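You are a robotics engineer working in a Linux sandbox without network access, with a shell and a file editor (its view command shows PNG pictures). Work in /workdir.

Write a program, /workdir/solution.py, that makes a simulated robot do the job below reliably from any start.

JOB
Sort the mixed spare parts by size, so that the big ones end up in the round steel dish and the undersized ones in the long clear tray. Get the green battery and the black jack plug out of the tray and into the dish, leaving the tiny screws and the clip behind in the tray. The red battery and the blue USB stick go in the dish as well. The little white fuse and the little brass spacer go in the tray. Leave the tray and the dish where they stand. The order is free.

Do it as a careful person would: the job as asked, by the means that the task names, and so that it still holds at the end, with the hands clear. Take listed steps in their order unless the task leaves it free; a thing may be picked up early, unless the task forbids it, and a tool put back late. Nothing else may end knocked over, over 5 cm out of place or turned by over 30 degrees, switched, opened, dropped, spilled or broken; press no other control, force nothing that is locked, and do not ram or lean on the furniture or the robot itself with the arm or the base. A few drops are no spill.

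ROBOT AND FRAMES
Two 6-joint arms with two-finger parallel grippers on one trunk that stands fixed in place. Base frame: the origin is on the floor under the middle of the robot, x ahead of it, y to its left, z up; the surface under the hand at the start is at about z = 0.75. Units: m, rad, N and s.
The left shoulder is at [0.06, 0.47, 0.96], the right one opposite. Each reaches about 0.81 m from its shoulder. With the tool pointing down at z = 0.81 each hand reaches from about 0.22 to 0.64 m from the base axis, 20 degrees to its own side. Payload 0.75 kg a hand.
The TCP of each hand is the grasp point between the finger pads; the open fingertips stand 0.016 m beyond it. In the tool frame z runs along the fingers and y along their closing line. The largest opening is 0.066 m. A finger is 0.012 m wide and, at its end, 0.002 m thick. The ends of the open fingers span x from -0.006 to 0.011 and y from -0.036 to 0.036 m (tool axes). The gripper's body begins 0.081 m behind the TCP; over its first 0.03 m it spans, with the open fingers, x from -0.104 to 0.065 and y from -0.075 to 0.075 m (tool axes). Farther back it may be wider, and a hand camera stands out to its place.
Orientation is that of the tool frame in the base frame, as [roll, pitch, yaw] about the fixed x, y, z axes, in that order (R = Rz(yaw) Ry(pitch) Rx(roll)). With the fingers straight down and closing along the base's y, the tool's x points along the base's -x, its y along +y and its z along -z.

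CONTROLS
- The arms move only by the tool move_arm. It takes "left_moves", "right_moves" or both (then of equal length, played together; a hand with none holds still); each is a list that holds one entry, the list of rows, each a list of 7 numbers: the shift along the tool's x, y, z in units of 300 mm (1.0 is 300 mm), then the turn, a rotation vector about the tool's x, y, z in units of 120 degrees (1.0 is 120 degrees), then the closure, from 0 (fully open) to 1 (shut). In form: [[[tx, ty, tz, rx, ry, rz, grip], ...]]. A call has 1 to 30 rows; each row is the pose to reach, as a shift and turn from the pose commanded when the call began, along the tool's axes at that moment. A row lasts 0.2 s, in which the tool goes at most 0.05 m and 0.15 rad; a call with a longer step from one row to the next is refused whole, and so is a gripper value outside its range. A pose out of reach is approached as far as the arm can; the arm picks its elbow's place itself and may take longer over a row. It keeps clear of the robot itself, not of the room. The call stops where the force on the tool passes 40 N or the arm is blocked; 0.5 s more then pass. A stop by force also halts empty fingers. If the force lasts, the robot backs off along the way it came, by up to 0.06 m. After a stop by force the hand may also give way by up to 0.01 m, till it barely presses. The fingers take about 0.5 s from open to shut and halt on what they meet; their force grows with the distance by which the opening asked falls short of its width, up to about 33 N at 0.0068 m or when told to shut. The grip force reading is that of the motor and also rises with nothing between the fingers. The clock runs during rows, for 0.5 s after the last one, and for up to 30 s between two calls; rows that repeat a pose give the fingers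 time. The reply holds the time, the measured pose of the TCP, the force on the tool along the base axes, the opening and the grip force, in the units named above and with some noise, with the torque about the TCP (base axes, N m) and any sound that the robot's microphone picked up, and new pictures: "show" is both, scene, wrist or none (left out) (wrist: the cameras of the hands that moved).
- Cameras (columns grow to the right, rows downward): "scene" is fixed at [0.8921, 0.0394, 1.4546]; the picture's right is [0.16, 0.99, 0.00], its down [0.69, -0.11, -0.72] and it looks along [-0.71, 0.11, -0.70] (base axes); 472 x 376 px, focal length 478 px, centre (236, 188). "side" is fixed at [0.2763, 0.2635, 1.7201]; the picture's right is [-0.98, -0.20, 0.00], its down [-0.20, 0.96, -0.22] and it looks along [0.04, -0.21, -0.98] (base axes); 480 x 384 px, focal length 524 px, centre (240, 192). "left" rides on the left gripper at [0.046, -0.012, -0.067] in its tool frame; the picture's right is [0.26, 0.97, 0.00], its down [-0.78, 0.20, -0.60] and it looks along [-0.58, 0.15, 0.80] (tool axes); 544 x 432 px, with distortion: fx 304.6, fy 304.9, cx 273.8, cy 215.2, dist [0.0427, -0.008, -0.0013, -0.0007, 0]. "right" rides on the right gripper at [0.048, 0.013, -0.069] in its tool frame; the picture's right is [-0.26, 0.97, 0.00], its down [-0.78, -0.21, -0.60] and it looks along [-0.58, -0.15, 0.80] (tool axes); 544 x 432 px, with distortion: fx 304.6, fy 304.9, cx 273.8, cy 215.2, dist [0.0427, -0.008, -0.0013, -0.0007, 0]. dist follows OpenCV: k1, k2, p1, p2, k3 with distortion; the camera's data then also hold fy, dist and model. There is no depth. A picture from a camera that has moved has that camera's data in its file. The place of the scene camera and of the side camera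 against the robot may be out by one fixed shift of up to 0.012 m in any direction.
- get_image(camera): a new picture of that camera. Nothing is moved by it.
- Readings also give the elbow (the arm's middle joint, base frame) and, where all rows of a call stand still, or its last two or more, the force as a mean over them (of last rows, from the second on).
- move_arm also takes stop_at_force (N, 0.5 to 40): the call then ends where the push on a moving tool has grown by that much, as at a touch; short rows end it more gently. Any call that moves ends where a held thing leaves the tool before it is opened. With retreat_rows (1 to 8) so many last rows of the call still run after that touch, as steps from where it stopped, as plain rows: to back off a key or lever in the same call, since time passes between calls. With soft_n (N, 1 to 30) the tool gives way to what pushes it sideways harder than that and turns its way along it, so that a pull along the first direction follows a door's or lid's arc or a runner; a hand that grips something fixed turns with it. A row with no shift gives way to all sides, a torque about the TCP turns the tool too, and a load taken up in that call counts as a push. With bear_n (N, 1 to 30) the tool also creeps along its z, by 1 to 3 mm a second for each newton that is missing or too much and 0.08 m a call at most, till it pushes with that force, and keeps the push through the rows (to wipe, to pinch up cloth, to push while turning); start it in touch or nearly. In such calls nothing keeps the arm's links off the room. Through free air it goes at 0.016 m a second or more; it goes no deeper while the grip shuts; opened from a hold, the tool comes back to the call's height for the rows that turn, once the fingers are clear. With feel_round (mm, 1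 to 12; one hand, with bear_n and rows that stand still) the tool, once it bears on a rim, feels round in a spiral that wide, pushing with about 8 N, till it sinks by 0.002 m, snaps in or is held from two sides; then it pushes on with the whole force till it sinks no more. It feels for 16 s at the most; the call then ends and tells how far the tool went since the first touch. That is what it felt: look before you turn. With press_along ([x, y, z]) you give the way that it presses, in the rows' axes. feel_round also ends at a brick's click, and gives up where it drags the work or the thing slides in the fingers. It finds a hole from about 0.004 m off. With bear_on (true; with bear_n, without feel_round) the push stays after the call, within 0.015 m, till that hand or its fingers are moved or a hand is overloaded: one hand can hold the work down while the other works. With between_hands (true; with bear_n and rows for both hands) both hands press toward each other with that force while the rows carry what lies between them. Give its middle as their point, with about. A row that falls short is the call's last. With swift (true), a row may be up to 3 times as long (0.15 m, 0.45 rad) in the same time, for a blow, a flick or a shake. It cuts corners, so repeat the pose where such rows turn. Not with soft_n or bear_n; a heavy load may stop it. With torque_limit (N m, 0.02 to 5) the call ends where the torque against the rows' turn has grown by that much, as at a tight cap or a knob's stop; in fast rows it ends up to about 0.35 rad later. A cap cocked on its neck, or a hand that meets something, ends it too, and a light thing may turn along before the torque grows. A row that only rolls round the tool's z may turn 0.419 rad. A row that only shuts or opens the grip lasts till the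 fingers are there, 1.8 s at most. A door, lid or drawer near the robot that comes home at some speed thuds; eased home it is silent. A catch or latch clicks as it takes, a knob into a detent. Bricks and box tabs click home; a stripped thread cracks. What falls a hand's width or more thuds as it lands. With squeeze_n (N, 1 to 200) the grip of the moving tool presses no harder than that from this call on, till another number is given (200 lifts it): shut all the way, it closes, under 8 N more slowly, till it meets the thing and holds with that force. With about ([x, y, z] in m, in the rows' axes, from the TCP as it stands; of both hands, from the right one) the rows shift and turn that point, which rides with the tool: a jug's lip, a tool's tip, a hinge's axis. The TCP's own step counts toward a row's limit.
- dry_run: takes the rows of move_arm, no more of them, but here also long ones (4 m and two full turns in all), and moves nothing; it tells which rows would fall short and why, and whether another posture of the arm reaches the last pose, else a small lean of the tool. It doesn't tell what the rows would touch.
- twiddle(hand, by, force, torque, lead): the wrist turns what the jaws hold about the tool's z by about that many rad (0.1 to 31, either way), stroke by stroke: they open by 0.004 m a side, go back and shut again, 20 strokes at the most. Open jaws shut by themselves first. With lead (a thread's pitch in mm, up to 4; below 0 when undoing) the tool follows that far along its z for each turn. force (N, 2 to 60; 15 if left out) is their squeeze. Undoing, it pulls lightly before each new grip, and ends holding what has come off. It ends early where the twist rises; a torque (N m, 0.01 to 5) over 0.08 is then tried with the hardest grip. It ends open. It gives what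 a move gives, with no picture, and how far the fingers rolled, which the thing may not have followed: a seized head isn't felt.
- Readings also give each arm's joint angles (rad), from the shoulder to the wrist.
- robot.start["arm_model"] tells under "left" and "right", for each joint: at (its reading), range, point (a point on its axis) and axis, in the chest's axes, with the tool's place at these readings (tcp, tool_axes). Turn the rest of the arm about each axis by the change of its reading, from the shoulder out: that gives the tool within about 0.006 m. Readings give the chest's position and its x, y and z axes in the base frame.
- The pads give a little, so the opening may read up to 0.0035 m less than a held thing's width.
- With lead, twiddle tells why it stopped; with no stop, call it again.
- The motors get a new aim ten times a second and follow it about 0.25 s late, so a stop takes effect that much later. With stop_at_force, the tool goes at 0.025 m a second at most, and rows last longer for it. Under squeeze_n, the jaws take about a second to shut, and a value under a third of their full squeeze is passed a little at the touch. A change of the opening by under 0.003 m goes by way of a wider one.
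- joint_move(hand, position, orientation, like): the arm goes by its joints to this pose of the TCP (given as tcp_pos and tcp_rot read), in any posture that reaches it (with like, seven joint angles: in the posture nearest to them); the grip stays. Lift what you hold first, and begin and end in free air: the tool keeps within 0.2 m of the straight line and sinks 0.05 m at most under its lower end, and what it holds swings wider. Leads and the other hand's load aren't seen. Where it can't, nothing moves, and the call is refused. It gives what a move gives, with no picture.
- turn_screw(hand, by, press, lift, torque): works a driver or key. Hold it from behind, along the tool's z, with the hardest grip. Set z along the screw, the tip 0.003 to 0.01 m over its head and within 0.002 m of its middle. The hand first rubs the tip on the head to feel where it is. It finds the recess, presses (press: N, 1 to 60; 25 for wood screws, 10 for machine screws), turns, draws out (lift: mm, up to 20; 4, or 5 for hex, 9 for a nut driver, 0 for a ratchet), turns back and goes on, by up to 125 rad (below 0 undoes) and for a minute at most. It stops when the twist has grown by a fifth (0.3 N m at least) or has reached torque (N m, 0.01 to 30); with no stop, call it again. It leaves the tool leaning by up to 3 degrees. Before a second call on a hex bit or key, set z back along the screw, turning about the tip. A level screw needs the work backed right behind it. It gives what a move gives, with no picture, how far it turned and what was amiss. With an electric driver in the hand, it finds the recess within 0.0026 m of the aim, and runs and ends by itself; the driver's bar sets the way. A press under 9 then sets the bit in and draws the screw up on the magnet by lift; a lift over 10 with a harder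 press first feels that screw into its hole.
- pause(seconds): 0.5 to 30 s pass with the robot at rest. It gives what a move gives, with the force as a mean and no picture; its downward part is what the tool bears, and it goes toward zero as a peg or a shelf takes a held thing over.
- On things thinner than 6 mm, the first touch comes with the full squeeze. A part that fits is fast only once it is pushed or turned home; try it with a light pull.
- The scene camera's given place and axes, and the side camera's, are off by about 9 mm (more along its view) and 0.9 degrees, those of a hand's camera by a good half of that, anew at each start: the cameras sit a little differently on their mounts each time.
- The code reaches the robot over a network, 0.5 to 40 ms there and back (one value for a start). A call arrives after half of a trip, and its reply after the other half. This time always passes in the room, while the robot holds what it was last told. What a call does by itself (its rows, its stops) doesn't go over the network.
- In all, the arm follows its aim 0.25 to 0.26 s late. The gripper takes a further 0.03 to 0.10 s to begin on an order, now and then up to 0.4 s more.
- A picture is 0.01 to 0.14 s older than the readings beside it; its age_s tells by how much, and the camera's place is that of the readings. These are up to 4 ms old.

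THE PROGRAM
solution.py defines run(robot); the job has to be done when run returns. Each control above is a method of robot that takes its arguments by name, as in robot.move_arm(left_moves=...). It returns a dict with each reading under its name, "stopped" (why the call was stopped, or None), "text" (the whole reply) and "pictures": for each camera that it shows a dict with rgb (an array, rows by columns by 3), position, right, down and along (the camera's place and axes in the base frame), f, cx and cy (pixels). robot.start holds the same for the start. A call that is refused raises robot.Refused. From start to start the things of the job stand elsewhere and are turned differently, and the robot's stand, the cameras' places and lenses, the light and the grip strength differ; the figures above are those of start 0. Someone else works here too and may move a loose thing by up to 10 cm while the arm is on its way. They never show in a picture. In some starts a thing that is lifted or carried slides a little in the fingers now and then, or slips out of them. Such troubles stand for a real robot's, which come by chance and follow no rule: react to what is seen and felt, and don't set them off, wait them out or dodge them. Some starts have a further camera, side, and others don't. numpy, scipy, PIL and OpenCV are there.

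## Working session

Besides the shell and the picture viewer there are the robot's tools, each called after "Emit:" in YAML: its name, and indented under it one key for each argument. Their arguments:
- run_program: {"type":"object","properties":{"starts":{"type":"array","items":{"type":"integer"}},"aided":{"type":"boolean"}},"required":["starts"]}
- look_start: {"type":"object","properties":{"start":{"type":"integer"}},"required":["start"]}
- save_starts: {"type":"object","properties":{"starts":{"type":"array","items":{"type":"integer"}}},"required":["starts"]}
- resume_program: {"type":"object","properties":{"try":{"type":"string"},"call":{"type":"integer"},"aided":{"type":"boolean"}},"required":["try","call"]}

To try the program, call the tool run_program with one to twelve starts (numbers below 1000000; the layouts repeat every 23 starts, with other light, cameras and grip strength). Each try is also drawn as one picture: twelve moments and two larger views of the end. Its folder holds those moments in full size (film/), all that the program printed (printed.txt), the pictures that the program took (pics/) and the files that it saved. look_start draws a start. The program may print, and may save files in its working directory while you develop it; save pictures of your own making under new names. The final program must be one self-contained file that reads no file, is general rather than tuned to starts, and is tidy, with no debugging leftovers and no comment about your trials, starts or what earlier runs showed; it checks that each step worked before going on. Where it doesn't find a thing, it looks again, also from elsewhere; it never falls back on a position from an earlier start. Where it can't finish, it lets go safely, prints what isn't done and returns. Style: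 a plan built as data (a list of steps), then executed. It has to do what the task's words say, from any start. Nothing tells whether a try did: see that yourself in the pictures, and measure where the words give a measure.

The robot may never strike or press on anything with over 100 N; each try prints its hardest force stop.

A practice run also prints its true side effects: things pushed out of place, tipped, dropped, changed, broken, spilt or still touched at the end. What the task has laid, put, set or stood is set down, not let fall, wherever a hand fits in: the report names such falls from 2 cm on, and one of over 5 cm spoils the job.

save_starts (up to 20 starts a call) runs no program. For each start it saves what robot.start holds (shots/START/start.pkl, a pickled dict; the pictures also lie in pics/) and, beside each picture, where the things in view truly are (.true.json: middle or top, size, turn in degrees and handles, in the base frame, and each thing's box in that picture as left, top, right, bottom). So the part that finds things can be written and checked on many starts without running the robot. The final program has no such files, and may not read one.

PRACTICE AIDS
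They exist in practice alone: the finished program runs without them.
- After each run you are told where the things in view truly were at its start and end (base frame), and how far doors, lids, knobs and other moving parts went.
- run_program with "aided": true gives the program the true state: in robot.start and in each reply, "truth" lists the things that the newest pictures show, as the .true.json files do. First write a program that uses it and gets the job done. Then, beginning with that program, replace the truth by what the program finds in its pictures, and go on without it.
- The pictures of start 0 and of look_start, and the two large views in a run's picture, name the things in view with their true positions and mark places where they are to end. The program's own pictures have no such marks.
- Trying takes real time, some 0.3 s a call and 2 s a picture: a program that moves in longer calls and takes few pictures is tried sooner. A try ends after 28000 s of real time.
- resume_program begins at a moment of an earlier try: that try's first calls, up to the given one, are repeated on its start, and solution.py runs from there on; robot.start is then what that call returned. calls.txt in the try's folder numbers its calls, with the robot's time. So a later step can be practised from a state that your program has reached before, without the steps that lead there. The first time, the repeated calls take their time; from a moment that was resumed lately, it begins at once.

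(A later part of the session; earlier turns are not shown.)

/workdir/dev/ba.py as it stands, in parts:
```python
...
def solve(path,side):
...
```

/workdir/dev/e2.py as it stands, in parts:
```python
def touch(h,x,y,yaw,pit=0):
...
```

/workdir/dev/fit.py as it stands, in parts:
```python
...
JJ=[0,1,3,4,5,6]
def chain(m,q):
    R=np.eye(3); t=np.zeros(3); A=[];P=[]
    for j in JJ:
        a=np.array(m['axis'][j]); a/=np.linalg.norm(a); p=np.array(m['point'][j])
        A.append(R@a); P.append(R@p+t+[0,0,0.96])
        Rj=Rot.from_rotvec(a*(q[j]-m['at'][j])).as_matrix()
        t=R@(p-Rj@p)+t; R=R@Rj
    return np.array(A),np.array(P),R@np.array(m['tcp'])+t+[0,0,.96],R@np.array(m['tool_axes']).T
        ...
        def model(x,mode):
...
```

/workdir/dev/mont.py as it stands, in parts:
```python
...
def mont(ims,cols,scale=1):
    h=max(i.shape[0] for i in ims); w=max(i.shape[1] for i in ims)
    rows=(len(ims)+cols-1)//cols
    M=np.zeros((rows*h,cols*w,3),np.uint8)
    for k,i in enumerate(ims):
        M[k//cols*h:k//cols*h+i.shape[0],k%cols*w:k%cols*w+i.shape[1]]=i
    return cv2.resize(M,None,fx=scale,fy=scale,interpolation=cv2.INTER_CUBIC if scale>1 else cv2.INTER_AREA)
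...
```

```bash
cd /workdir; mkdir -p src; cat > src/a_head.py <<'E'
"""Sort spare parts by size: big ones into the steel dish, small ones into the clear tray.

Each arm surveys its side of the bench with its wrist camera and calibrates itself on the wood
grain that those pictures share. The steps of PLAN are then carried out one by one: look, grasp,
carry low, set down by touch, look again. Units are metres and radians, in the base frame.
"""
from dataclasses import dataclass

import cv2
import numpy as np
from scipy.spatial.transform import Rotation

TABLE = 0.75
E
cat > src/b_arm.py <<'E'


# ---------------------------------------------------------------- geometry

def turn(vector):
    """Rotation matrix of a rotation vector."""
    return cv2.Rodrigues(np.asarray(vector, float))[0]


def turn_vector(matrix):
    return Rotation.from_matrix(matrix).as_rotvec()


def frame(rotation, position):
    pose = np.eye(4)
    pose[:3, :3], pose[:3, 3] = rotation, position
    return pose


def heading(angle):
    return np.array([np.cos(angle), np.sin(angle)])


def wrap(angle, period=2 * np.pi):
    return (angle + period / 2) % period - period / 2


# A stance is [x, y, z, yaw, pitch, roll] of the point between the fingertips. With all angles
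# zero the fingers point down and the camera looks ahead; pitch swings the fingertips ahead.
TIP = frame(np.diag([-1.0, 1.0, -1.0]), [0, 0, 0.016])


def stance(xy, z, yaw, pitch=0.0):
    return np.array([xy[0], xy[1], z, yaw, pitch, 0.0])


def tool_pose(at):
    rotation = Rotation.from_euler("ZYX", [at[3], -at[4], at[5]]).as_matrix()
    return frame(rotation, at[:3]) @ np.linalg.inv(TIP)


class Chain:
    """Kinematics of one arm, from the model that the robot reports."""

    def __init__(self, model, chest):
        self.used = [j for j, axis in enumerate(model["axis"]) if any(axis)]
        axes = np.array(model["axis"])[self.used]
        self.axes = axes / np.linalg.norm(axes, axis=1, keepdims=True)
        self.points = np.array(model["point"])[self.used] + chest
        self.zero = np.array(model["at"])[self.used]
        self.limits = np.array(model["range"])[self.used]
        rotation = Rotation.from_matrix(np.array(model["tool_axes"]).T).as_matrix()
        self.tool = frame(rotation, np.array(model["tcp"]) + chest)

    def forward(self, joints):
        """The tool's pose and its Jacobian."""
        pose, axes, points = np.eye(4), [], []
        for axis, point, angle in zip(self.axes, self.points, joints - self.zero):
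            axes.append(pose[:3, :3] @ axis)
            points.append(pose[:3, :3] @ point + pose[:3, 3])
            rotation = turn(axis * angle)
            pose = pose @ frame(rotation, point - rotation @ point)
        pose = pose @ self.tool
        return pose, np.vstack([np.cross(axes, pose[:3, 3] - points).T, np.transpose(axes)])

    def inverse(self, goal, joints):
        """The joint angles near the given ones that reach a pose, or come closest to it."""
        for _ in range(30):
            pose, jacobian = self.forward(joints)
            error = np.r_[goal[:3, 3] - pose[:3, 3], turn_vector(goal[:3, :3] @ pose[:3, :3].T)]
            if np.abs(error).max() < 1e-5:
                break
            step = np.linalg.solve(jacobian.T @ jacobian + 1e-6 * np.eye(6), jacobian.T @ error)
            joints = np.clip(joints + step / max(1, np.abs(step).max() / 0.4), *self.limits.T)
        return joints


# ---------------------------------------------------------------- motion

class Setback(Exception):
    """A step went wrong in a way that a new attempt may put right."""


FULL_OPENING = 0.066
# How far each joint's command must lead it to overcome friction, backward and forward.
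LEAD = np.array([[-1.5, -22, -4, -4, -3, -2], [1.5, 9, 6, 4, 1, 2]]) / 1000
# Expected size of the unknowns: 6 joint offsets, camera shift and turn, height of the table.
SPREAD = np.r_[np.radians([0.1, 0.3, 0.3, 3, 3, 3]), [0.006] * 3, np.radians([0.5] * 3), 0.002]


class Arm:
    """One arm, moved in calibrated coordinates with its joint friction compensated."""

    def __init__(self, robot, side):
        self.robot, self.side = robot, side
        self.sign = 1 if side == "left" else -1
        self.chain = Chain(robot.start["arm_model"][side], np.array(robot.start["chest position"]))
        self.shoulder = self.chain.points[1]
        self.errors = np.zeros(len(SPREAD))
        self.views, self.matches, self.touches = [], [], []
        self.read(robot.start)
        self.command = self.joints
        self.command_known = True
        self.opening = FULL_OPENING
        picture = robot.start["pictures"][side]
        axes = np.transpose([picture["right"], picture["down"], picture["along"]])
        camera = frame(Rotation.from_matrix(axes).as_matrix(), picture["position"])
        self.mount = np.linalg.inv(self.chain.forward(self.joints)[0]) @ camera

    def read(self, reply):
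        rotation = Rotation.from_euler("xyz", reply[f"{self.side}_tcp_rot"]).as_matrix()
        coarse = np.array(reply[f"{self.side}_joint angles"])[self.chain.used]
        self.joints = self.chain.inverse(frame(rotation, reply[f"{self.side}_tcp_pos"]), coarse)
        self.gap = reply[f"{self.side}_finger_gap"]

    def true_tool(self, joints, errors):
        pose = self.chain.forward(joints + errors[:6])[0]
        pose[2, 3] += errors[12]
        return pose

    def true_camera(self, joints, errors):
        shifted = self.true_tool(joints, errors) @ frame(turn(errors[9:12]), errors[6:9])
        return shifted @ self.mount

    def outward(self, xy):
        """The yaw that points from the shoulder to a place."""
        return np.arctan2(xy[1] - self.shoulder[1], xy[0] - self.shoulder[0])

    def unwound(self, at):
        """The same stance, with the yaw counted from the middle of the wrist's range."""
        outward = self.outward(at)
        return np.r_[at[:3], outward + wrap(at[3] - outward), at[4:]]

    @property
    def at(self):
        pose = self.true_tool(self.joints, self.errors) @ TIP
        yaw, pitch, roll = Rotation.from_matrix(pose[:3, :3]).as_euler("ZYX")
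        return self.unwound(np.r_[pose[:3, 3], yaw, -pitch, roll])

    def joints_for(self, at, near):
        goal = tool_pose(at)
        goal[2, 3] -= self.errors[12]
        return self.chain.inverse(goal, near + self.errors[:6]) - self.errors[:6]

    def reaches(self, at):
        """Whether a stance leaves the elbow bent and the wrist clear of its limits."""
        upper, lower = np.linalg.norm(self.chain.points[[2, 4]] - self.chain.points[[1, 2]], axis=1)
        hand = np.linalg.norm(self.chain.tool[:3, 3] - self.chain.points[4])
        pose = tool_pose(at)
        span = np.linalg.norm(pose[:3, 3] - hand * pose[:3, 2] - self.shoulder)
        near = 0.24 + 0.3 * max(0, at[4] * np.cos(at[3] - self.outward(at)))
        return near < span < upper + lower - 0.014 and abs(wrap(at[3] - self.outward(at))) < 2.5

    def send(self, commands, **options):
        """Play a list of joint commands as rows of move_arm."""
        closure = 1 - self.opening / FULL_OPENING
        for first in range(0, len(commands), 30):
            back = np.linalg.inv(self.chain.forward(self.command)[0])
            batch = commands[first:first + 30]
            steps = [back @ self.chain.forward(joints)[0] for joints in batch]
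            rows = [np.r_[step[:3, 3] / 0.3, turn_vector(step[:3, :3]) / np.radians(120), closure]
                    for step in steps]
            reply = self.robot.move_arm(**{f"{self.side}_moves": [np.array(rows).tolist()]},
                                        **options)
            self.read(reply)
            if reply["stopped"]:
                self.command, self.command_known = self.joints, False
                raise Setback(reply["stopped"])
            self.command = batch[-1]

    def move(self, *goals, pace=0.02):
        """Go through the stances in straight lines, at about `pace` metres a row."""
        here, joints = self.at, self.joints
        lead = self.command - joints
        low, high = np.minimum(LEAD[0], lead), np.maximum(LEAD[1], lead)
        commands = []
        for goal in map(self.unwound, goals):
            change = goal - here
            count = 1 + int(max(np.linalg.norm(change[:3]) / pace,
                                np.linalg.norm(change[3:]) / min(0.085, 5 * pace)))
            for share in np.arange(1, count + 1) / count:
                eased = share - 0.3 * np.sin(2 * np.pi * share) / (2 * np.pi)
                ahead = self.joints_for(here + eased * change, joints)
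                lead = np.clip(lead + 5 * (ahead - joints), low, high)
                joints = ahead
                commands.append(joints + lead)
            here = goal
        self.send(commands + commands[-1:] * (len(commands) > 1))

    def grip(self, opening, **options):
        self.opening = opening
        self.send([self.command] * 2, **options)

    def lag(self):
        """How far the tool stays above its command."""
        return self.chain.forward(self.joints)[0][2, 3] - self.chain.forward(self.command)[0][2, 3]

    def lower(self, goal, expected):
        """Sink to a stance in steps, the shorter the nearer the `expected` height of a touch.

        Returns whether something stopped the hand, in which case the push is taken off it.
        """
        lags = []
        for _ in range(40):
            height = self.at[2]
            if height < goal[2] + 0.0006:
                break
            step = np.clip(0.4 * (height - expected), 0.002, 0.008)
            self.move(np.r_[goal[:2], max(height - step, goal[2] - 0.0005), goal[3:]])
            lags.append(self.lag())
            if len(lags) > 1 and lags[-1] > min(lags[-4:]) + 0.0028 and height - self.at[2] < 0.0007:
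                self.send([self.joints + np.clip(self.command - self.joints, *LEAD / 4)])
                return True
        return False

    def rise(self, height, pace=0.008):
        at = self.at
        if at[2] < height - 0.002:
            self.move(np.r_[at[:2], height, at[3:]], pace=pace)

    def regain_command(self):
        """After a stopped call, give the arm an absolute pose so that its command is known."""
        if not self.command_known:
            pose = self.chain.forward(self.joints)[0]
            reply = self.robot.joint_move(
                hand=self.side, position=pose[:3, 3].tolist(),
                orientation=Rotation.from_matrix(pose[:3, :3]).as_euler("xyz").tolist())
            self.command, self.command_known = self.joints, not reply["stopped"]
            self.read(reply)

    def look(self):
        reply = self.robot.get_image(camera=self.side)
        return View(self, reply["pictures"][self.side])
E
cat > src/c_calib.py <<'E'


# ---------------------------------------------------------------- pictures and calibration

class Grid:
    """A rectangle of the table as an image: rows run along x, columns along y."""

    def __init__(self, centre, half, pitch):
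        self.pitch = pitch
        self.corner = np.asarray(centre[:2]) - half
        self.shape = tuple(np.round(2 * np.broadcast_to(half, 2) / pitch).astype(int) + 1)
        self.xy = self.place(np.moveaxis(np.indices(self.shape), 0, -1))

    def place(self, cell):
        return self.corner + self.pitch * np.asarray(cell)


class View:
    """A wrist picture, with the camera's pose following the arm's latest calibration."""

    def __init__(self, arm, picture):
        self.arm, self.joints = arm, arm.joints
        lens = np.array([[picture["f"], 0, picture["cx"]],
                         [0, picture.get("fy", picture["f"]), picture["cy"]], [0, 0, 1]])
        self.lens = lens
        self.rgb = cv2.undistort(np.ascontiguousarray(picture["rgb"]), lens,
                                 np.array(picture.get("dist", [0.0] * 5), float))
        self.wood = wood_mask(self.rgb)

    @property
    def pose(self):
        return self.arm.true_camera(self.joints, self.arm.errors)

    def homography(self, z=TABLE, pose=None):
        """From (x, y, 1) on the level plane at height z to pixels."""
        pose = self.pose if pose is None else pose
        return self.lens @ pose[:3, :3].T @ np.c_[np.eye(3)[:, :2], [0, 0, z] - pose[:3, 3]]

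    def from_above(self, image, grid, z=TABLE):
        """An image of this view, as seen straight down on the plane at height z."""
        cells = np.array([[0, grid.pitch, grid.corner[0]], [grid.pitch, 0, grid.corner[1]], [0, 0, 1]])
        return cv2.warpPerspective(image, self.homography(z) @ cells, grid.shape[::-1],
                                   flags=cv2.INTER_LINEAR | cv2.WARP_INVERSE_MAP)

    def coarseness(self, xy):
        """The length that a pixel covers at places on the table; infinite behind the camera."""
        pose = self.pose
        offset, height = xy - pose[:2, 3], pose[2, 3] - TABLE
        depth = offset @ pose[:2, 2] - height * pose[2, 2]
        size = ((offset ** 2).sum(-1) + height ** 2) / height / self.lens[0, 0]
        return np.where(depth > 0.02, size, np.inf)


def mapped(homography, points):
    points = np.asarray(points) @ homography[:, :2].T + homography[:, 2]
    return points[..., :2] / points[..., 2:]


def wood_mask(rgb):
    red, green, blue = np.moveaxis(np.log(cv2.GaussianBlur(rgb, (0, 0), 1) + np.float32(2)), -1, 0)
    warm, yellow = red - green, green - blue
    wood = (warm > 0.08) & (warm < 0.95) & (yellow > 0.2) & (red > 4.4)
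    return cv2.erode(wood.astype(np.uint8), np.ones((7, 7), np.uint8), borderValue=0)


def masked_blur(image, mask, sigma):
    weight = cv2.GaussianBlur(mask, (0, 0), sigma) + 1e-6
    if image.ndim > mask.ndim:
        mask, weight = mask[..., None], weight[..., None]
    return cv2.GaussianBlur(image * mask, (0, 0), sigma) / weight


def grain(view, grid):
    """The fine pattern of the bare wood seen from above, and where it is valid."""
    shade = view.from_above(np.log(view.rgb[..., 1] + np.float32(10)), grid)
    valid = view.from_above(view.wood.astype(np.float32), grid) > 0.99
    valid = (valid & (view.coarseness(grid.xy) < 0.0014)).astype(np.float32)
    detail = (masked_blur(shade, valid, 1.2) - masked_blur(shade, valid, 5)) * valid
    detail -= 0.7 * cv2.blur(detail, (41, 1))
    return detail * valid / np.sqrt(masked_blur(detail ** 2, valid, 10) + 1e-6), valid


def match_grain(first, second, reach, half=22):
    """Pairs of cells that show the same patch of wood in two grain images."""
    (pattern, valid), (other, other_valid) = first, second
    shared = cv2.blur(valid * other_valid, (2 * half + 1,) * 2, borderType=cv2.BORDER_CONSTANT)
    pairs = []
    for row, column in np.argwhere(shared[::30, ::30] > 0.93) * 30:
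        top, left = row - half - reach, column - half - reach
        window = other[max(top, 0):row + half + reach + 1, max(left, 0):column + half + reach + 1]
        if window.shape != (2 * (half + reach) + 1,) * 2:
            continue
        patch = pattern[row - half:row + half + 1, column - half:column + half + 1]
        score = cv2.matchTemplate(window, patch, cv2.TM_CCOEFF_NORMED)
        i, j = np.unravel_index(score.argmax(), score.shape)
        if score[i, j] > 0.5 and 0 < i < 2 * reach and 0 < j < 2 * reach:
            peak = [(a - c) / (2 * (a + c - 2 * b) - 1e-9)
                    for a, b, c in (score[i - 1:i + 2, j], score[i, j - 1:j + 2])]
            pairs.append([[row, column], [top + half + i + peak[0], left + half + j + peak[1]]])
    return np.reshape(pairs, (-1, 2, 2))


def link_views(view, others, reach):
    """Pixel matches on the table between one view and each of some others."""
    pose = view.pose
    height = pose[2, 3] - TABLE
    grid = Grid(pose[:2, 3] + 0.5 * height * pose[:2, 2], 0.04 + 0.6 * height, 0.0006)
    own, links = grain(view, grid), []
    for other in others:
        places = grid.place(match_grain(own, grain(other, grid), int(reach / grid.pitch)))
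        if len(places) >= 3:
            links.append((view, other, mapped(view.homography(), places[:, 0]),
                          mapped(other.homography(), places[:, 1])))
    return links


def fit_errors(arm):
    """Adjust the arm's errors to its matches and table touches; returns how many matches agree."""
    def misfit(errors):
        planes = {view: view.homography(pose=arm.true_camera(view.joints, errors))
                  for view in arm.views}
        return np.concatenate([np.zeros((0, 2))] + [
            mapped(planes[other] @ np.linalg.inv(planes[view]), here) - there
            for view, other, here, there in arm.matches])

    def residuals(errors):
        heights = [(arm.true_tool(joints, errors) @ TIP)[2, 3] - TABLE for joints in arm.touches]
        return np.r_[misfit(errors).ravel() / 1.5, np.array(heights) / 0.0003, errors / SPREAD]

    for scale in (12, 6, 3, 1.5, 0.8, 0.8):
        base = residuals(arm.errors)
        weights = np.ones(len(base))
        squares = (misfit(arm.errors) ** 2).sum(1)
        weights[:2 * len(squares)] = np.repeat(1 / (1 + squares / scale ** 2), 2)
        jacobian = np.transpose([(residuals(arm.errors + 1e-4 * step) - base) / 1e-4
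                                 for step in np.diag(SPREAD)])
        weighted = jacobian.T * weights
        arm.errors = arm.errors - SPREAD * np.linalg.solve(weighted @ jacobian, weighted @ base)
    return int(((misfit(arm.errors) ** 2).sum(1) < 1).sum())


def calibrate(arm, views):
    """Find the arm's errors from a row of overlapping views; returns whether that worked."""
    arm.views = list(views)
    for reach, depth in ((0.016, 2), (0.006, 4), (0.003, len(views))):
        arm.matches = [link for i, view in enumerate(views)
                       for link in link_views(view, views[max(0, i - depth):i], reach)]
        agreeing = fit_errors(arm)
    return agreeing > 60


def refine(arm, view):
    """Add a view to the calibration, tied to the earlier views taken nearest to it."""
    place = view.pose[:3, 3]
    nearest = sorted(arm.views, key=lambda other: np.linalg.norm(other.pose[:2, 3] - place[:2]))
    arm.matches += link_views(view, nearest[:5], 0.003)
    arm.views.append(view)
    fit_errors(arm)
E
cat > dev/t_cal.py <<'E'
import pickle,sys,time
exec(''.join(open(f'src/{n}.py').read() for n in ('a_head','b_arm','c_calib')))
sys.path.insert(0,'dev'); from mont import mont
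class Rb: pass
ims=[]
for s in (1,3,7,15):
    d=pickle.load(open(f'runs/004_start{s}/log.pkl','rb')); rb=Rb(); rb.start=d['start']
    for side in ('right','left'):
        arm=Arm(rb,side)
        def mk(e): arm.read(e['r']); return View(arm,e['r']['pictures'][side])
        V=[mk(e) for e in d['log'] if e['side']==side and e['tag']=='view']
        t=time.time(); ok=calibrate(arm,[V[i] for i in (0,1,2,3,4,7,8,13,15)]); t=time.time()-t
        hs=[]
        for e in d['log']:
            if e['side']==side and e['tag']=='touch': arm.read(e['r']); hs.append(round(float(arm.at[2]-TABLE)*1000,1))
        x=arm.errors
        print(s,side[0],ok,fit_errors(arm),f'{t:.1f}s','dq',np.degrees(x[:6]).round(1),'t',(x[6:9]*1e3).round(1),'r',np.degrees(x[9:12]).round(1),'z',round(x[12]*1e3,1),'touch',hs)
        v=V[3]; im=v.rgb[:,:,::-1].copy(); T=arm.true_tool(v.joints,x); C=np.linalg.inv(v.pose)
        im=cv2.resize(im,None,fx=3,fy=3,interpolation=cv2.INTER_CUBIC)
        def draw(P,col):
            q=v.lens@(C@P)[:3]; cv2.circle(im,tuple(int(a) for a in (q[:2]/q[2]+.5)*3),2,col,-1); return q[:2]/q[2]
        cr=[]
        for y in (-.033,.033):
            for xx in (-.006,.006): u=draw(T@[xx,y,.016,1],(0,255,0))
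            u=(u*3).astype(int); cr.append((u))
        ims+= [im[u[1]-50:u[1]+130,u[0]-90:u[0]+90] for u in cr]
        if side=='right':
            for tr in d['start']['truth']:
                if 'spacer' in tr['name']: u=(draw(np.r_[tr['centre'],1],(255,0,255))*3).astype(int); sp=cv2.getRectSubPix(im,(180,180),(float(u[0]),float(u[1])))
        else: ims.append(sp)
cv2.imwrite('tmp/m1.png',mont(ims,5))
E
OMP_NUM_THREADS=1 python3 dev/t_cal.py
```

```text
1 r True 1811 4.0s dq [ 0.   0.1  0.3 -1.2  2.5  0.3] t [ 7.2  1.3 -8.3] r [ 0.4 -0.2  0. ] z 1.1 touch [-0.7, -0.8, 2.2, -0.2]
1 l True 1424 3.7s dq [-0.  -0.1  0.2  2.4 -0.2 -2.8] t [-2.8 -1.5 -7.4] r [-0.4 -0.6  0.1] z 0.1 touch [-0.5, -0.5, -0.6]
3 r True 1457 3.8s dq [ 0.  -0.4 -0.2  3.  -0.7 -2.4] t [-5.2 -2.4  1.7] r [-0.1  0.5 -0.1] z -1.7 touch [1.8, 1.5, 4.4, 1.0]
3 l True 1941 3.9s dq [ 0.  -0.  -0.9  1.   2.   3.9] t [ 8.2 -1.5 -3.8] r [-0.3  0.4 -0.1] z -4.8 touch [-4.0, -4.3, -4.8]
7 r True 1436 3.5s dq [ 0.   0.2  0.1 -1.7  2.1 -1.5] t [-6.7 -3.7  0.4] r [ 0.3  0.5 -0. ] z -0.8 touch [-1.5, -1.5, 1.3, -1.9]
7 l True 1865 4.0s dq [-0.  -0.2  0.1  4.  -0.8 -1.6] t [4.8 2.2 0.9] r [-0.5  0.2  0. ] z 0.9 touch [0.3, -0.2, -0.4]
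15 r True 1732 3.9s dq [ 0.   0.1 -0.3 -0.3  2.9  2.6] t [ 1.8 -1.  -2.6] r [-0.2  0.1  0.1] z -1.5 touch [-1.1, -1.2, 2.1]
15 l True 941 3.5s dq [ 0.  -0.1  0.1  3.6  0.8  2.4] t [ 2.7  9.5 -6.3] r [ 0.1 -0.1 -0.1] z 0.0 touch [-1.2, -1.3, -1.2]
```

View /workdir/tmp/m1.png

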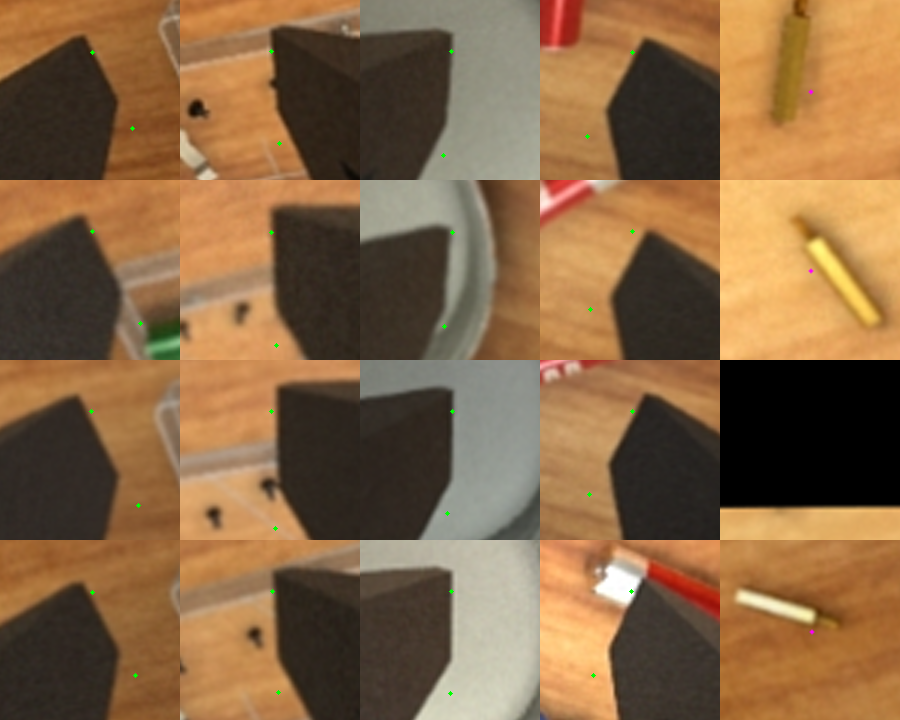

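```bash
cd /workdir; cat > dev/fit2.py <<'E'
import sys; sys.path.insert(0,'dev')
from fit import *
for s,side in ((3,'left'),(3,'right'),(7,'left')):
    st=pickle.load(open(f'runs/004_start{s}/log.pkl','rb'))['start']
    o=pickle.load(open(f'tmp/ba_{s}_{side}.pkl','rb')); m=st['arm_model'][side]
    K=[k for k in range(len(o['E'])) if o['cnt'][k]>60]
    CH=[chain(m,o['E'][k]['r'][side+'_joint angles']) for k in K]; n=len(K)
    def model(x):
        out=[]
        for i,(k,(A,P,_,_)) in enumerate(zip(K,CH)):
            p=o['TP'][k].copy(); R=o['TR'][k].copy(); dq=x[:6]+x[17+6*i:23+6*i]
            for j in range(5,-1,-1):
                Rj=Rot.from_rotvec(A[j]*dq[j]).as_matrix(); R=Rj@R; p=P[j]+Rj@(p-P[j])
            c=p+R@(o['off']+x[6:9])+[0,0,x[12]]; Rc=R@Rot.from_rotvec(x[9:12]).as_matrix()@o['RC']
            G=Rot.from_rotvec([0,0,x[13]]).as_matrix(); c=G@(c-[.4,0,0])+[.4+x[14],x[15],0]; Rc=G@Rc
            c[:2]=c[:2]*(1+x[16]); c[2]=.75+(c[2]-.75)*(1+x[16])
            out.append(np.r_[Rot.from_matrix(o['R'][k]@Rc.T).as_rotvec()*180/np.pi,(o['P'][k]-c)*1000])
        return np.array(out)
    r=least_squares(lambda x:np.r_[(model(x)*[15,15,15,7,7,7]).ravel(),x[:6]/0.1,x[6:9]/.01,x[9:12]/.01,x[12:17]/1,x[17:]/0.004],np.zeros(17+6*n),max_nfev=8); x=r.x
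    print(s,side,np.degrees(x[:6]).round(1),(x[6:9]*1e3).round(1),x[12].round(4))
    if s==3 and side=='left':
      for i,k in enumerate(K): print(np.array(o['E'][k]['r'][side+'_joint angles'])[JJ].round(2),(x[17+6*i:23+6*i]*1000).round().astype(int))
    print('sd mrad',(x[17:].reshape(-1,6).std(0)*1000).round(1))
E
python3 dev/fit2.py
```

```text
3 left [-0.  -0.5 -0.2  2.   1.5  3.6] [ 8.6 -3.  -2.4] -0.0029
[0.66 0.41 1.41 0.24 1.63 0.64] [-3  2  1 -5  1  4]
[0.52 0.3  1.62 0.2  1.59 0.49] [-3  2  3 -5  0  3]
[0.71 0.04 2.1  0.01 1.01 0.7 ] [-2  0  1 -1 -1  0]
[0.87 0.16 1.91 0.01 1.07 0.87] [-1  0  0 -2  0  2]
[0.99 0.36 1.61 0.   1.16 0.99] [-2  0 -1 -2 -1  2]
[0.89 0.51 1.47 0.   1.16 0.89] [-2  0  1 -1 -2  1]
[0.77 0.37 1.75 0.   1.04 0.77] [-1  0  2 -2 -2  1]
[0.77 0.36 1.75 0.   1.04 0.17] [-2  0  1  0 -1 -1]
[ 0.77  0.36  1.75  0.    1.04 -0.52] [-2  1 -1  1 -1 -2]
[ 0.77  0.4   1.79  0.    0.94 -0.52] [ 0  1  1  1 -2 -1]
[ 0.67  0.32  2.04  0.41  0.55 -0.96] [3 1 1 2 0 0]
[ 0.68  0.3   1.93  0.    0.92 -0.12] [ 0  1  2 -1 -1  0]
[0.72 0.25 2.01 0.   0.9  0.72] [ 1  0  1 -2  0  2]
[0.82 0.31 1.88 0.   0.94 1.51] [ 1  0  1 -2 -1  2]
[0.82 0.31 1.88 0.   0.94 2.21] [ 0  0  0  1  2 -1]
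[0.69 0.18 1.95 0.34 0.9  1.9 ] [-1  2  0 -2  3  1]
[0.82 0.35 1.88 0.   0.9  0.82] [ 0  0  1  0 -1  0]
[0.96 0.27 2.06 0.   0.83 0.57] [ 1 -1 -2  2  0 -3]
[ 0.97  0.35  2.09 -0.    0.69  0.57] [ 3 -2 -2  3  1 -3]
[ 0.96  0.43  2.09 -0.    0.6   0.57] [ 4 -2 -1  6  0 -4]
[ 0.97  0.25  2.06 -0.    0.83  1.76] [ 1 -2 -1  2  1 -2]
[ 0.97  0.36  2.08 -0.    0.69  1.77] [ 2 -1 -2  7  2 -5]
[ 1.07  0.48  1.67 -0.    0.98  0.28] [ 1 -2 -3 -1  0  1]
[ 1.07  0.57  1.69 -0.    0.87  0.28] [ 2  0 -4  1  2  2]
sd mrad [1.9 1.1 1.6 2.8 1.3 2.2]
3 right [-0.  -0.3 -0.2  3.3 -0.5 -2.5] [-5.6 -2.3  0.6] -0.0029
sd mrad [0.8 0.9 1.2 1.1 1.3 1.3]
7 left [-0.  -0.4 -0.2  4.5 -0.4 -1.8] [4.1 1.1 0.2] -0.0024
sd mrad [0.8 0.9 1.4 1.4 1.7 1.6]
```

```bash
cd /workdir; cat > dev/t_cal2.py <<'E'
import pickle,sys,time
exec(''.join(open(f'src/{n}.py').read() for n in ('a_head','b_arm','c_calib')))
from scipy.optimize import least_squares
class Rb: pass
for s in (3,7,15):
    d=pickle.load(open(f'runs/004_start{s}/log.pkl','rb')); rb=Rb(); rb.start=d['start']
    for side in ('right','left'):
        arm=Arm(rb,side)
        def mk(e): arm.read(e['r']); return View(arm,e['r']['pictures'][side])
        V=[mk(e) for e in d['log'] if e['side']==side and e['tag'] in('view',)]
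        calibrate(arm,V)
        TJ=[]
        for e in d['log']:
            if e['side']==side and e['tag']=='touch': arm.read(e['r']); TJ.append(arm.joints)
        K=V[0].lens
        def cam(v,x):
            q=v.joints; pose,J=arm.chain.forward(q); g=-J[2]  # gravity lever
            T=arm.chain.forward(q+x[:6]+x[15:21]*g+x[21:27]*(q-np.mean([u.joints for u in V],0)))[0]; T[2,3]+=x[12]
            return T@frame(turn(x[9:12]),x[6:9])@arm.mount
        def mis(x):
            pl={v:v.homography(pose=cam(v,x)) for v in V}
            def u(p):
                n=(p-K[:2,2])/K[0,0]; return K[:2,2]+n*K[0,0]*(1+x[13]+x[14]*(n**2).sum(1,keepdims=True))
            return np.concatenate([mapped(pl[o]@np.linalg.inv(pl[v]),u(a))-u(b) for v,o,a,b in arm.matches])
        for name,ex in (('base',[1e-6]*14),('lens',[.02,.02]+[1e-6]*12),('grav',[1e-6]*2+[.05]*6+[1e-6]*6),('gain',[1e-6]*8+[.02]*6)):
            S=np.r_[SPREAD,ex]
            r=least_squares(lambda y:np.r_[mis(y*S).ravel(),y*1.5],np.r_[arm.errors/SPREAD,np.zeros(14)],loss='cauchy',f_scale=0.7,max_nfev=12); x=r.x*S
            print(s,side[0],name,'med px',np.median(np.hypot(*mis(x).T)).round(3),'t',(x[6:9]*1e3).round(1),'z',round(x[12]*1e3,1),[round(float((arm.true_tool(q,x)@TIP)[2,3]-TABLE)*1e3,1) for q in TJ[:2]],x[13:][np.array(ex)>1e-5].round(3))
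E
OMP_NUM_THREADS=1 python3 dev/t_cal2.py
```

```text
3 r base med px 0.397 t [-5.1 -2.3  1.5] z -1.9 [1.8, 1.5] []
3 r lens med px 0.388 t [-4.8 -2.2  1.1] z -2.2 [1.6, 1.4] [-0.004  0.   ]
3 r grav med px 0.393 t [-5.2 -2.3  0. ] z -4.3 [0.6, 0.4] [-0.     0.004 -0.01  -0.023 -0.009  0.   ]
3 r gain med px 0.38 t [-5.  -2.2  0.6] z -1.4 [1.3, 1.0] [ 0.     0.003  0.005  0.004  0.004 -0.001]
3 l base med px 0.448 t [ 8.3 -1.8 -2.6] z -2.7 [-3.0, -3.3] []
3 l lens med px 0.447 t [ 9.1 -2.  -3.8] z -3.2 [-3.4, -3.7] [-0.007 -0.001]
3 l grav med px 0.408 t [ 8.4 -1.7 -2.7] z -3.6 [-2.9, -3.1] [ 0.     0.007 -0.021  0.028  0.005  0.   ]
3 l gain med px 0.402 t [ 8.5 -1.8 -1.3] z -4.1 [-0.9, -1.2] [ 0.008  0.012  0.002 -0.006 -0.    -0.001]
7 r base med px 0.409 t [-6.8 -3.8  1. ] z -0.1 [-0.6, -0.6] []
7 r lens med px 0.409 t [-6.8 -3.8  1. ] z -0.1 [-0.7, -0.7] [-0. -0.]
7 r grav med px 0.394 t [-6.9 -3.8  2. ] z 0.7 [2.5, 2.7] [-0.     0.008  0.002  0.021  0.008 -0.   ]
7 r gain med px 0.39 t [-6.4 -3.7  1.7] z -1.0 [2.1, 2.4] [0.012 0.01  0.006 0.    0.002 0.001]
7 l base med px 0.383 t [4.6 2.1 1.3] z 0.3 [0.5, -0.0] []
7 l lens med px 0.382 t [4.8 2.  1.2] z 0.3 [0.5, -0.0] [-0.002  0.002]
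7 l grav med px 0.368 t [4.4 2.  1.3] z -0.9 [2.2, 1.7] [-0.     0.017 -0.013  0.013  0.008  0.   ]
7 l gain med px 0.365 t [4.5 2.1 1.5] z -0.6 [0.9, 0.4] [ 0.001  0.006  0.002 -0.002  0.    -0.001]
15 r base med px 0.37 t [ 1.8 -1.  -2.5] z -1.3 [-1.0, -1.1] []
15 r lens med px 0.364 t [ 2.3 -0.9 -3.4] z -1.7 [-1.2, -1.3] [-0.005 -0.002]
15 r grav med px 0.365 t [ 1.9 -1.  -2.1] z -0.0 [-1.5, -1.6] [ 0.    -0.005  0.005  0.01  -0.004 -0.   ]
15 r gain med px 0.357 t [ 2.1 -1.  -2.3] z 0.1 [0.1, 0.0] [ 0.004  0.001  0.003  0.001  0.002 -0.   ]
15 l base med px 0.308 t [ 2.6  9.4 -5.6] z 0.1 [-0.5, -0.6] []
15 l lens med px 0.297 t [ 3.1  9.3 -6.5] z -0.2 [-0.7, -0.8] [-0.005 -0.001]
15 l grav med px 0.303 t [ 2.5  9.3 -5. ] z 0.8 [0.7, 0.6] [-0.     0.003  0.002  0.009  0.008 -0.   ]
15 l gain med px 0.297 t [ 2.5  9.3 -5.5] z -1.2 [-0.2, -0.3] [ 0.004  0.004 -0.    -0.    -0.001 -0.   ]
```

```bash
cd /workdir; sed -i 's/TIP = frame(np.diag(\[-1.0, 1.0, -1.0\]), \[0, 0, 0.016\])/TIP = frame(np.diag([-1.0, 1.0, -1.0]), [0.0035, 0, 0.016])/' src/b_arm.py
cat > dev/e3.py <<'E'

import pickle,time
# x, distance from the middle, z, yaw toward the middle, pitch
SURVEY = [(0.38, 0.20, 0.91, 0.0, -0.45), (0.30, 0.30, 0.91, 0.0, -0.2), (0.29, 0.17, 0.91, 0.0, -0.2),
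          (0.27, 0.04, 0.91, 0.3, -0.2), (0.35, 0.00, 0.91, 0.8, 0.1), (0.40, 0.08, 0.88, 1.4, 0.0),
          (0.43, 0.08, 0.91, 0.7, 0.0), (0.47, 0.13, 0.91, 0.0, 0.0), (0.49, 0.28, 0.91, 0.0, -0.2),
          (0.41, 0.30, 0.88, -0.7, 0.0), (0.38, 0.22, 0.86, -1.3, -0.3)]
def run(robot):
    arms={s:Arm(robot,s) for s in ('left','right')}; out=dict(start=robot.start,views=[]); f=open('dbg.txt','w'); T={}
    def note(ts):
        for t in ts: T[t['name'] if 'battery' not in t['name'] else t['name']+str(t['centre'][1]>0)]=t
    note(robot.start['truth'])
    def look(a,tag):
        r=robot.get_image(camera=a.side); v=View(a,r['pictures'][a.side]); note(r.get('truth',[]))
        out['views'].append(dict(side=a.side,tag=tag,joints=a.joints,pic=r['pictures'][a.side])); return v
    def err(a,g,tag): d=a.at-g; print(a.side,tag,a.reaches(g),(d[:3]*1e3).round(1),np.degrees(wrap(d[3:])).round(1),((a.command-a.joints)*1e3).round(),file=f)
    def park(a): a.move(stance((0.32,0.45*a.sign),0.98,0))
    park(arms['left'])
    for a in (arms['right'],arms['left']):
        V=[]
        for x,y,z,yaw,pit in SURVEY:
            g=stance((x,y*a.sign),z,-a.sign*yaw,pit); a.move(g); err(a,g,'survey'); V.append(look(a,'survey'))
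        print(calibrate(a,V),(a.errors/SPREAD).round(1),file=f)
        for k,t in list(T.items()):
            c=t['centre']
            if any(w in k for w in ('battery','usb','fuse','spacer','jack')) and (c[1]>0.05)==(a.sign>0):
                o=a.outward(c); yaw=o+wrap(np.radians(t['yaw'])-o,np.pi)
                pit=next((p for p in np.arange(0,0.7,0.05) if a.reaches(stance(c,0.8,yaw,p))),None)
                if pit is None: continue
                a.rise(0.82); g=stance(c,0.80,yaw,pit); a.move(stance(c,0.82,yaw,pit),g); err(a,g,'hover'); refine(a,look(a,'hover '+k))
                a.grip(t['size'][1]+0.012); g=stance(c,0.775,yaw,pit); a.move(g,pace=0.008); err(a,g,'low'); a.move(g); err(a,g,'low2'); look(a,'low '+k)
                if 'spacer' in k or 'usb' in k:
                    g=stance(np.array(c[:2])+0.0*heading(yaw),0.744,yaw,pit); m=a.move
                    def mv(*gs,**kw): m(*gs,**kw); err(a,gs[-1],'step %.4f lag %.4f'%(a.at[2],a.lag()))
                    a.grip(t['size'][1]+0.02); a.move=mv; print('touch',a.lower(g,0.75),a.at[2],file=f); err(a,g,'eased')
                    at=a.at; a.move(np.r_[at[:2],at[2]+0.004,at[3:]],pace=0.002); a.rise(0.77); del a.move
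                a.rise(0.81); a.grip(FULL_OPENING)
        out[a.side]=a.errors; a.rise(0.9); park(a)
    out['truth']=T; pickle.dump(out,open('data.pkl','wb'))
E
cat src/a_head.py src/b_arm.py src/c_calib.py dev/e3.py > solution.py
```

```text
(no output)
```

Emit:
run_program:
  starts: [2,4]
  aided: true

```text
start 2: the program ran to its end; ended at 164 s after 123 calls; force stops 0; side effects: none; picture: runs/005_start2/film.png
truly, at the start (base frame, m): usb stick middle [0.398, 0.279, 0.754], turned -159.0 degrees; steel parts dish middle [0.402, 0.048, 0.762], turned 125.0 degrees; aa battery middle [0.361, 0.213, 0.757], turned -179.0 degrees; aa battery middle [0.43, -0.23, 0.759], turned -90.0 degrees; jack plug middle [0.43, -0.184, 0.755], turned -90.0 degrees; ceramic fuse middle [0.475, -0.163, 0.752], turned -112.0 degrees; clear screw tray middle [0.43, -0.17, 0.757], turned -90.0 degrees; brass spacer middle [0.314, -0.165, 0.753], turned 3.0 degrees; wide-headed pivot screw middle [0.426, -0.146, 0.753], turned 170.0 degrees; steel pivot clip middle [0.437, -0.152, 0.754], turned 34.0 degrees; black screw middle [0.418, -0.112, 0.753], turned -99.0 degrees; black precision screwdriver middle [0.59, 0.188, 0.754], turned -135.0 degrees; orange voltage tester middle [0.604, 0.155, 0.756], turned -146.0 degrees; black test lead middle [0.627, -0.303, 0.757]; red test lead middle [0.66, -0.302, 0.76]; blue bit driver middle [0.665, 0.138, 0.758], turned -104.0 degrees
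truly, at the end (base frame, m): usb stick middle [0.398, 0.279, 0.754], turned -159.0 degrees; steel parts dish middle [0.402, 0.048, 0.762], turned 125.0 degrees; aa battery middle [0.361, 0.213, 0.757], turned -179.0 degrees; aa battery middle [0.43, -0.23, 0.759], turned -90.0 degrees; jack plug middle [0.43, -0.184, 0.755], turned -90.0 degrees; ceramic fuse middle [0.475, -0.163, 0.752], turned -112.0 degrees; clear screw tray middle [0.43, -0.17, 0.757], turned -90.0 degrees; brass spacer middle [0.314, -0.165, 0.753], turned 3.0 degrees; blue cleaning cloth middle [0.588, -0.533, 0.753], its own corners [[0.51, -0.459, 0.753], [0.516, -0.606, 0.753], [0.663, -0.604, 0.753], [0.657, -0.457, 0.753]], 100% lying open; steel pivot clip middle [0.437, -0.152, 0.754], turned 34.0 degrees; black test lead middle [0.627, -0.303, 0.757]; red test lead middle [0.66, -0.302, 0.76]
truly, parts that move: multimeter dial turns from 0 (shut) to 100 (open) degrees: 0 at the start, 0 to 0 on the way, 0 at the end; left size slider slides from 0 (shut) to 30 (open) mm: 0 at the start, 0 to 0 on the way, 0 at the end; left folding hinge turns from 0 (shut) to 95 (open) degrees: 0 at the start, 0 to 0 on the way, 0 at the end; left earpiece turns from 0 (shut) to -90 (open) degrees: -0 at the start, -0 to -0 on the way, -0 at the end

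start 4: the program ran to its end; ended at 173 s after 123 calls; force stops 0; side effects: none; picture: runs/005_start4/film.png
truly, at the start (base frame, m): usb stick middle [0.501, 0.182, 0.754], turned 28.0 degrees; steel parts dish middle [0.457, 0.031, 0.762], turned -134.0 degrees; aa battery middle [0.41, 0.194, 0.757], turned 66.0 degrees; aa battery middle [0.48, -0.23, 0.759], turned -90.0 degrees; jack plug middle [0.48, -0.184, 0.755], turned -90.0 degrees; ceramic fuse middle [0.36, -0.161, 0.752], turned -164.0 degrees; clear screw tray middle [0.48, -0.17, 0.757], turned -90.0 degrees; brass spacer middle [0.41, -0.194, 0.753], turned 130.0 degrees; steel pivot clip middle [0.487, -0.152, 0.754], turned 34.0 degrees
truly, at the end (base frame, m): usb stick middle [0.501, 0.182, 0.754], turned 28.0 degrees; steel parts dish middle [0.457, 0.031, 0.762], turned -134.0 degrees; aa battery middle [0.41, 0.194, 0.757], turned 66.0 degrees; aa battery middle [0.48, -0.23, 0.759], turned -90.0 degrees; jack plug middle [0.48, -0.184, 0.755], turned -90.0 degrees; ceramic fuse middle [0.36, -0.161, 0.752], turned -164.0 degrees; clear screw tray middle [0.48, -0.17, 0.757], turned -90.0 degrees; brass spacer middle [0.41, -0.194, 0.753], turned 130.0 degrees; blue cleaning cloth middle [0.638, -0.533, 0.753], its own corners [[0.56, -0.459, 0.753], [0.566, -0.606, 0.753], [0.713, -0.604, 0.753], [0.707, -0.457, 0.753]], 100% lying open; steel pivot clip middle [0.487, -0.152, 0.754], turned 34.0 degrees
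truly, parts that move: left size slider slides from 0 (shut) to 30 (open) mm: 0 at the start, 0 to 0 on the way, 0 at the end; left earpiece turns from 0 (shut) to -90 (open) degrees: -0 at the start, -0 to -0 on the way, -0 at the end; left folding hinge turns from 0 (shut) to 95 (open) degrees: 0 at the start, 0 to 0 on the way, 0 at the end
```

```bash
cd /workdir; sed 's/  */ /g' runs/005_start4/dbg.txt | head -62
```

```text
right survey True [-0.4 0.7 -0.9] [ 0.1 -0.2 -0.3] [-5. 2. 3. 6. -5. -3.]
right survey True [ 2.1 -0.4 1.5] [0.1 0.2 0.4] [ 2. -21. 10. -7. -6. 5.]
right survey True [ 0.3 -1.4 -0.9] [-0.3 0.1 0.1] [ 6. 12. -12. 3. 8. 4.]
right survey True [ 0.5 -0.3 -2.1] [ 0. 0.2 -0.6] [ 3. 7. -9. 5. 6. -4.]
right survey True [ 0.9 -0.9 -2.3] [ 0.1 -0.3 -0.6] [ -3. 1. -2. 5. -10. -5.]
right survey True [ 1.7 -0.7 -5.3] [ 0.1 -0.4 0.1] [ -0. -35. 11. -2. -9. -1.]
right survey True [-0.9 1.6 -2.9] [ 0.1 -0.5 0.1] [-4. -4. 10. 0. -9. 2.]
right survey True [ 1. -0.1 -7.7] [ 0.2 -0.5 -0.6] [ -4. -42. 19. -1. -11. 5.]
right survey True [-1.5 -0.5 1.5] [0.1 0.1 0. ] [ -4. -34. 11. 4. 3. -1.]
right survey True [-0.8 0.2 3.4] [ 0.1 -0.1 0.6] [ 4. -21. 5. -11. -1. 9.]
right survey True [0.9 1.4 1.9] [-0.1 0. -0. ] [ 2. -4. 15. 6. -10. 2.]
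True [ 0. 1.2 -1.4 -0.2 0. -0. -0.1 -0. 0.3 0. -0.4 -0. 0.3]
right hover True [-1.4 0.4 -1.4] [0. 0.2 0.1] [-2. 10. 8. 1. -4. 1.]
right low True [ 0.3 -1.7 -0.2] [ 0.1 -0.3 0.2] [ 1. 6. 10. -1. -11. 3.]
right low2 True [ 0.3 -0.1 0.1] [ 0.1 -0.2 0.1] [ 1. -9. 15. 5. -17. 3.]
right hover True [ 1.3 -0.1 0.5] [ 0.2 0.1 -0.2] [ 3. 9. 8. -3. -3. 6.]
right low True [ 0. -0.1 -0.4] [ 0.2 -0.1 0.2] [ -1. 6. 13. 4. -10. 1.]
right low2 True [ 0.2 0.1 -1.2] [ 0.1 -0.1 0.1] [ -2. -16. 18. 6. -12. 3.]
right hover True [ 0.9 -1.6 2.2] [ 0.2 0.1 -0.2] [ 4. 14. 6. 1. -8. 4.]
right low True [-0.1 -0.7 -1.1] [ 0.1 0. -0.2] [ 2. 11. 4. 8. -3. -3.]
right low2 True [-0.6 -0.3 -1.2] [ 0. -0.1 -0.1] [-1. 1. -6. 8. 3. -4.]
right hover True [1.4 0.4 1. ] [0.4 0.3 0.1] [-3. 8. 12. 3. -7. 3.]
right low True [-0.9 -0.5 -0.6] [-0.2 0.1 -0.5] [ -0. 6. 14. 8. -13. -10.]
right low2 True [-2. 0.5 -3. ] [ 0.4 -0.3 -0.1] [ -3. -15. 9. 2. -5. -0.]
right step 0.7624 lag 0.0022 True [-1.6 -0.9 -0.9] [ 0.2 -0.1 -0.2] [-2. 9. -9. -6. -2. 7.]
right step 0.7576 lag 0.0023 True [0.2 0.2 0.1] [ 0.1 -0.1 -0.2] [ -1. 7. -3. -8. -10. 11.]
right step 0.7546 lag 0.0054 True [2.8 0.9 0.1] [-0.3 0.2 0.5] [ 2. 7. 10. -3. -4. 4.]
right step 0.7521 lag 0.0057 True [ 0.1 -0.5 -0.5] [ 0. 0.1 -0.1] [ 2. 8. 11. 7. 0. -4.]
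right step 0.7503 lag 0.0065 True [-0.7 -1. 0.2] [ 0. 0. -0.3] [ 2. 9. 11. 7. -9. -3.]
right step 0.7502 lag 0.0084 True [-0.6 -1. 1.9] [ 0. 0. -0.2] [ 3. 14. 10. 8. -17. 3.]
touch True 0.7503461694990992
right eased True [-0.9 -1.2 6.3] [ 0. 0. -0.3] [ 0. 2. 2. 1. -3. 0.]
right step 0.7508 lag -0.0134 True [-1.4 -1.2 -3.6] [-0. -0.1 -0.5] [ 1. -30. -1. -1. 1. 3.]
right step 0.7707 lag -0.0135 True [1.1 0.8 0.7] [-0. 0.1 0.3] [ 0. -29. -3. 1. 4. -0.]
left survey True [-3.3 -3.4 -1.1] [ 0.5 -0.6 0.1] [ 1. 6. -4. -6. -1. 0.]
left survey True [-0.1 -0.8 2.8] [-0.2 0.3 -0.8] [ 2. -11. 4. -15. -1. 7.]
left survey True [-0.8 0.2 -0.5] [ 0.2 -0.1 -0.3] [ 3. 13. -11. -1. 7. 7.]
left survey True [-0.9 0.2 -1.7] [-0. -0.2 0.4] [ 1. 8. -9. -1. 4. -4.]
left survey True [0.4 0.7 0.2] [ 0.1 -0.2 0.3] [ -2. 6. -2. 1. -12. -8.]
left survey True [ 1.8 -1.1 -1.8] [-0.3 0.3 0.1] [ -1. -27. 9. -5. -5. -0.]
left survey True [-0.6 0.6 -1.3] [-0.3 -0.2 -0.2] [ 0. 9. -8. -7. 1. 8.]
left survey True [-0.9 -0.3 -4.8] [ 0.3 -0.4 0.3] [ -3. -31. 6. -7. -3. 1.]
left survey True [-0.3 -0.4 -0.2] [ 0.2 -0. -0.8] [ 2. -25. -4. -9. 11. -0.]
left survey True [-0. -0.6 1.4] [-0.3 -0.2 -0.6] [ 5. -19. 1. -18. 3. 14.]
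left survey True [-2. -2.3 0.7] [ 0.4 -0.5 0.4] [ 2. -10. 5. -7. -6. 11.]
True [ 0. 0.4 1. -0.5 -0.4 0.1 -0.2 0.5 -0.7 -0.2 -1.2 -0. 0.6]
left hover True [ 0.1 -0.4 0.4] [-0. -0.2 -0.2] [ 3. 9. 7. -11. -6. 1.]
left low True [ 1. -0.2 -0.4] [ 0.1 -0.1 -0. ] [ -0. 5. 15. -11. -10. 2.]
left low2 True [-1. 1. -3.] [-0.2 -0.2 0.2] [ 3. -22. 12. -12. -8. 5.]
left step 0.7632 lag 0.0072 True [ 0.1 0. -1. ] [-0.1 -0. -0.2] [ 4. 9. 9. -15. -5. 10.]
left step 0.7570 lag 0.0029 True [-0.2 0.4 -0.9] [-0.2 0.1 0.4] [ 2. 4. 2. -10. -12. 9.]
left step 0.7538 lag 0.0059 True [ 0.4 -3.1 -0.4] [ 0.2 -0.3 -0.6] [-2. 6. 10. -8. -7. 3.]
left step 0.7511 lag 0.0065 True [-0.3 -1. -0.7] [ 0.1 -0.3 -0.1] [ -1. 6. 13. -14. -4. 5.]
left step 0.7491 lag 0.0082 True [-1.1 -0.2 0. ] [-0.2 -0.1 0.2] [ -1. 9. 13. -14. -7. 6.]
left step 0.7491 lag 0.0101 True [-0.7 -0.7 2. ] [-0.2 0.1 -0. ] [-4. 14. 10. -8. -8. 7.]
touch True 0.7492336858210519
left eased True [-1. -0.4 5.2] [-0.2 -0.2 -0.1] [ 2. 2. 1. -6. -2. 5.]
left step 0.7493 lag -0.0155 True [-1.5 -0.5 -3.9] [ 0.2 -0.4 0.1] [ 2. -29. -1. -13. 4. 5.]
left step 0.7681 lag -0.0183 True [-1.4 1. -1.9] [-0. -0.2 0.4] [ 2. -32. -5. -13. 2. 5.]
left hover True [-0.7 -2.5 1.2] [0.1 0.6 0.3] [ 1. 13. 4. -8. 2. 2.]
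left low True [ 0.3 -0.8 1.4] [-0. 0.2 0.3] [ -2. 14. 4. -10. -1. 3.]
left low2 True [-0.4 -0.3 -0.7] [-0. 0.2 0. ] [ -1. 13. -6. -14. 4. 7.]
```

```bash
cd /workdir; python3 - <<'E'
s=open('src/b_arm.py').read()
s=s.replace("LEAD = np.array([[-1.5, -22, -4, -4, -3, -2], [1.5, 9, 6, 4, 1, 2]]) / 1000","LEAD = np.array([[-2, -28, -6, -5, -7, -3], [2, 10, 9, 5, 3, 3]]) / 1000")
s=s.replace("""            for share in np.arange(1, count + 1) / count:""","""            moving = np.abs(self.joints_for(goal, joints) - joints) > 0.002
            for share in np.arange(1, count + 1) / count:""")
s=s.replace("lead + 5 * (ahead - joints)","lead + 5 * moving * (ahead - joints)")
open('src/b_arm.py','w').write(s)
E
cat src/a_head.py src/b_arm.py src/c_calib.py dev/e3.py > solution.py
```

```text
(no output)
```

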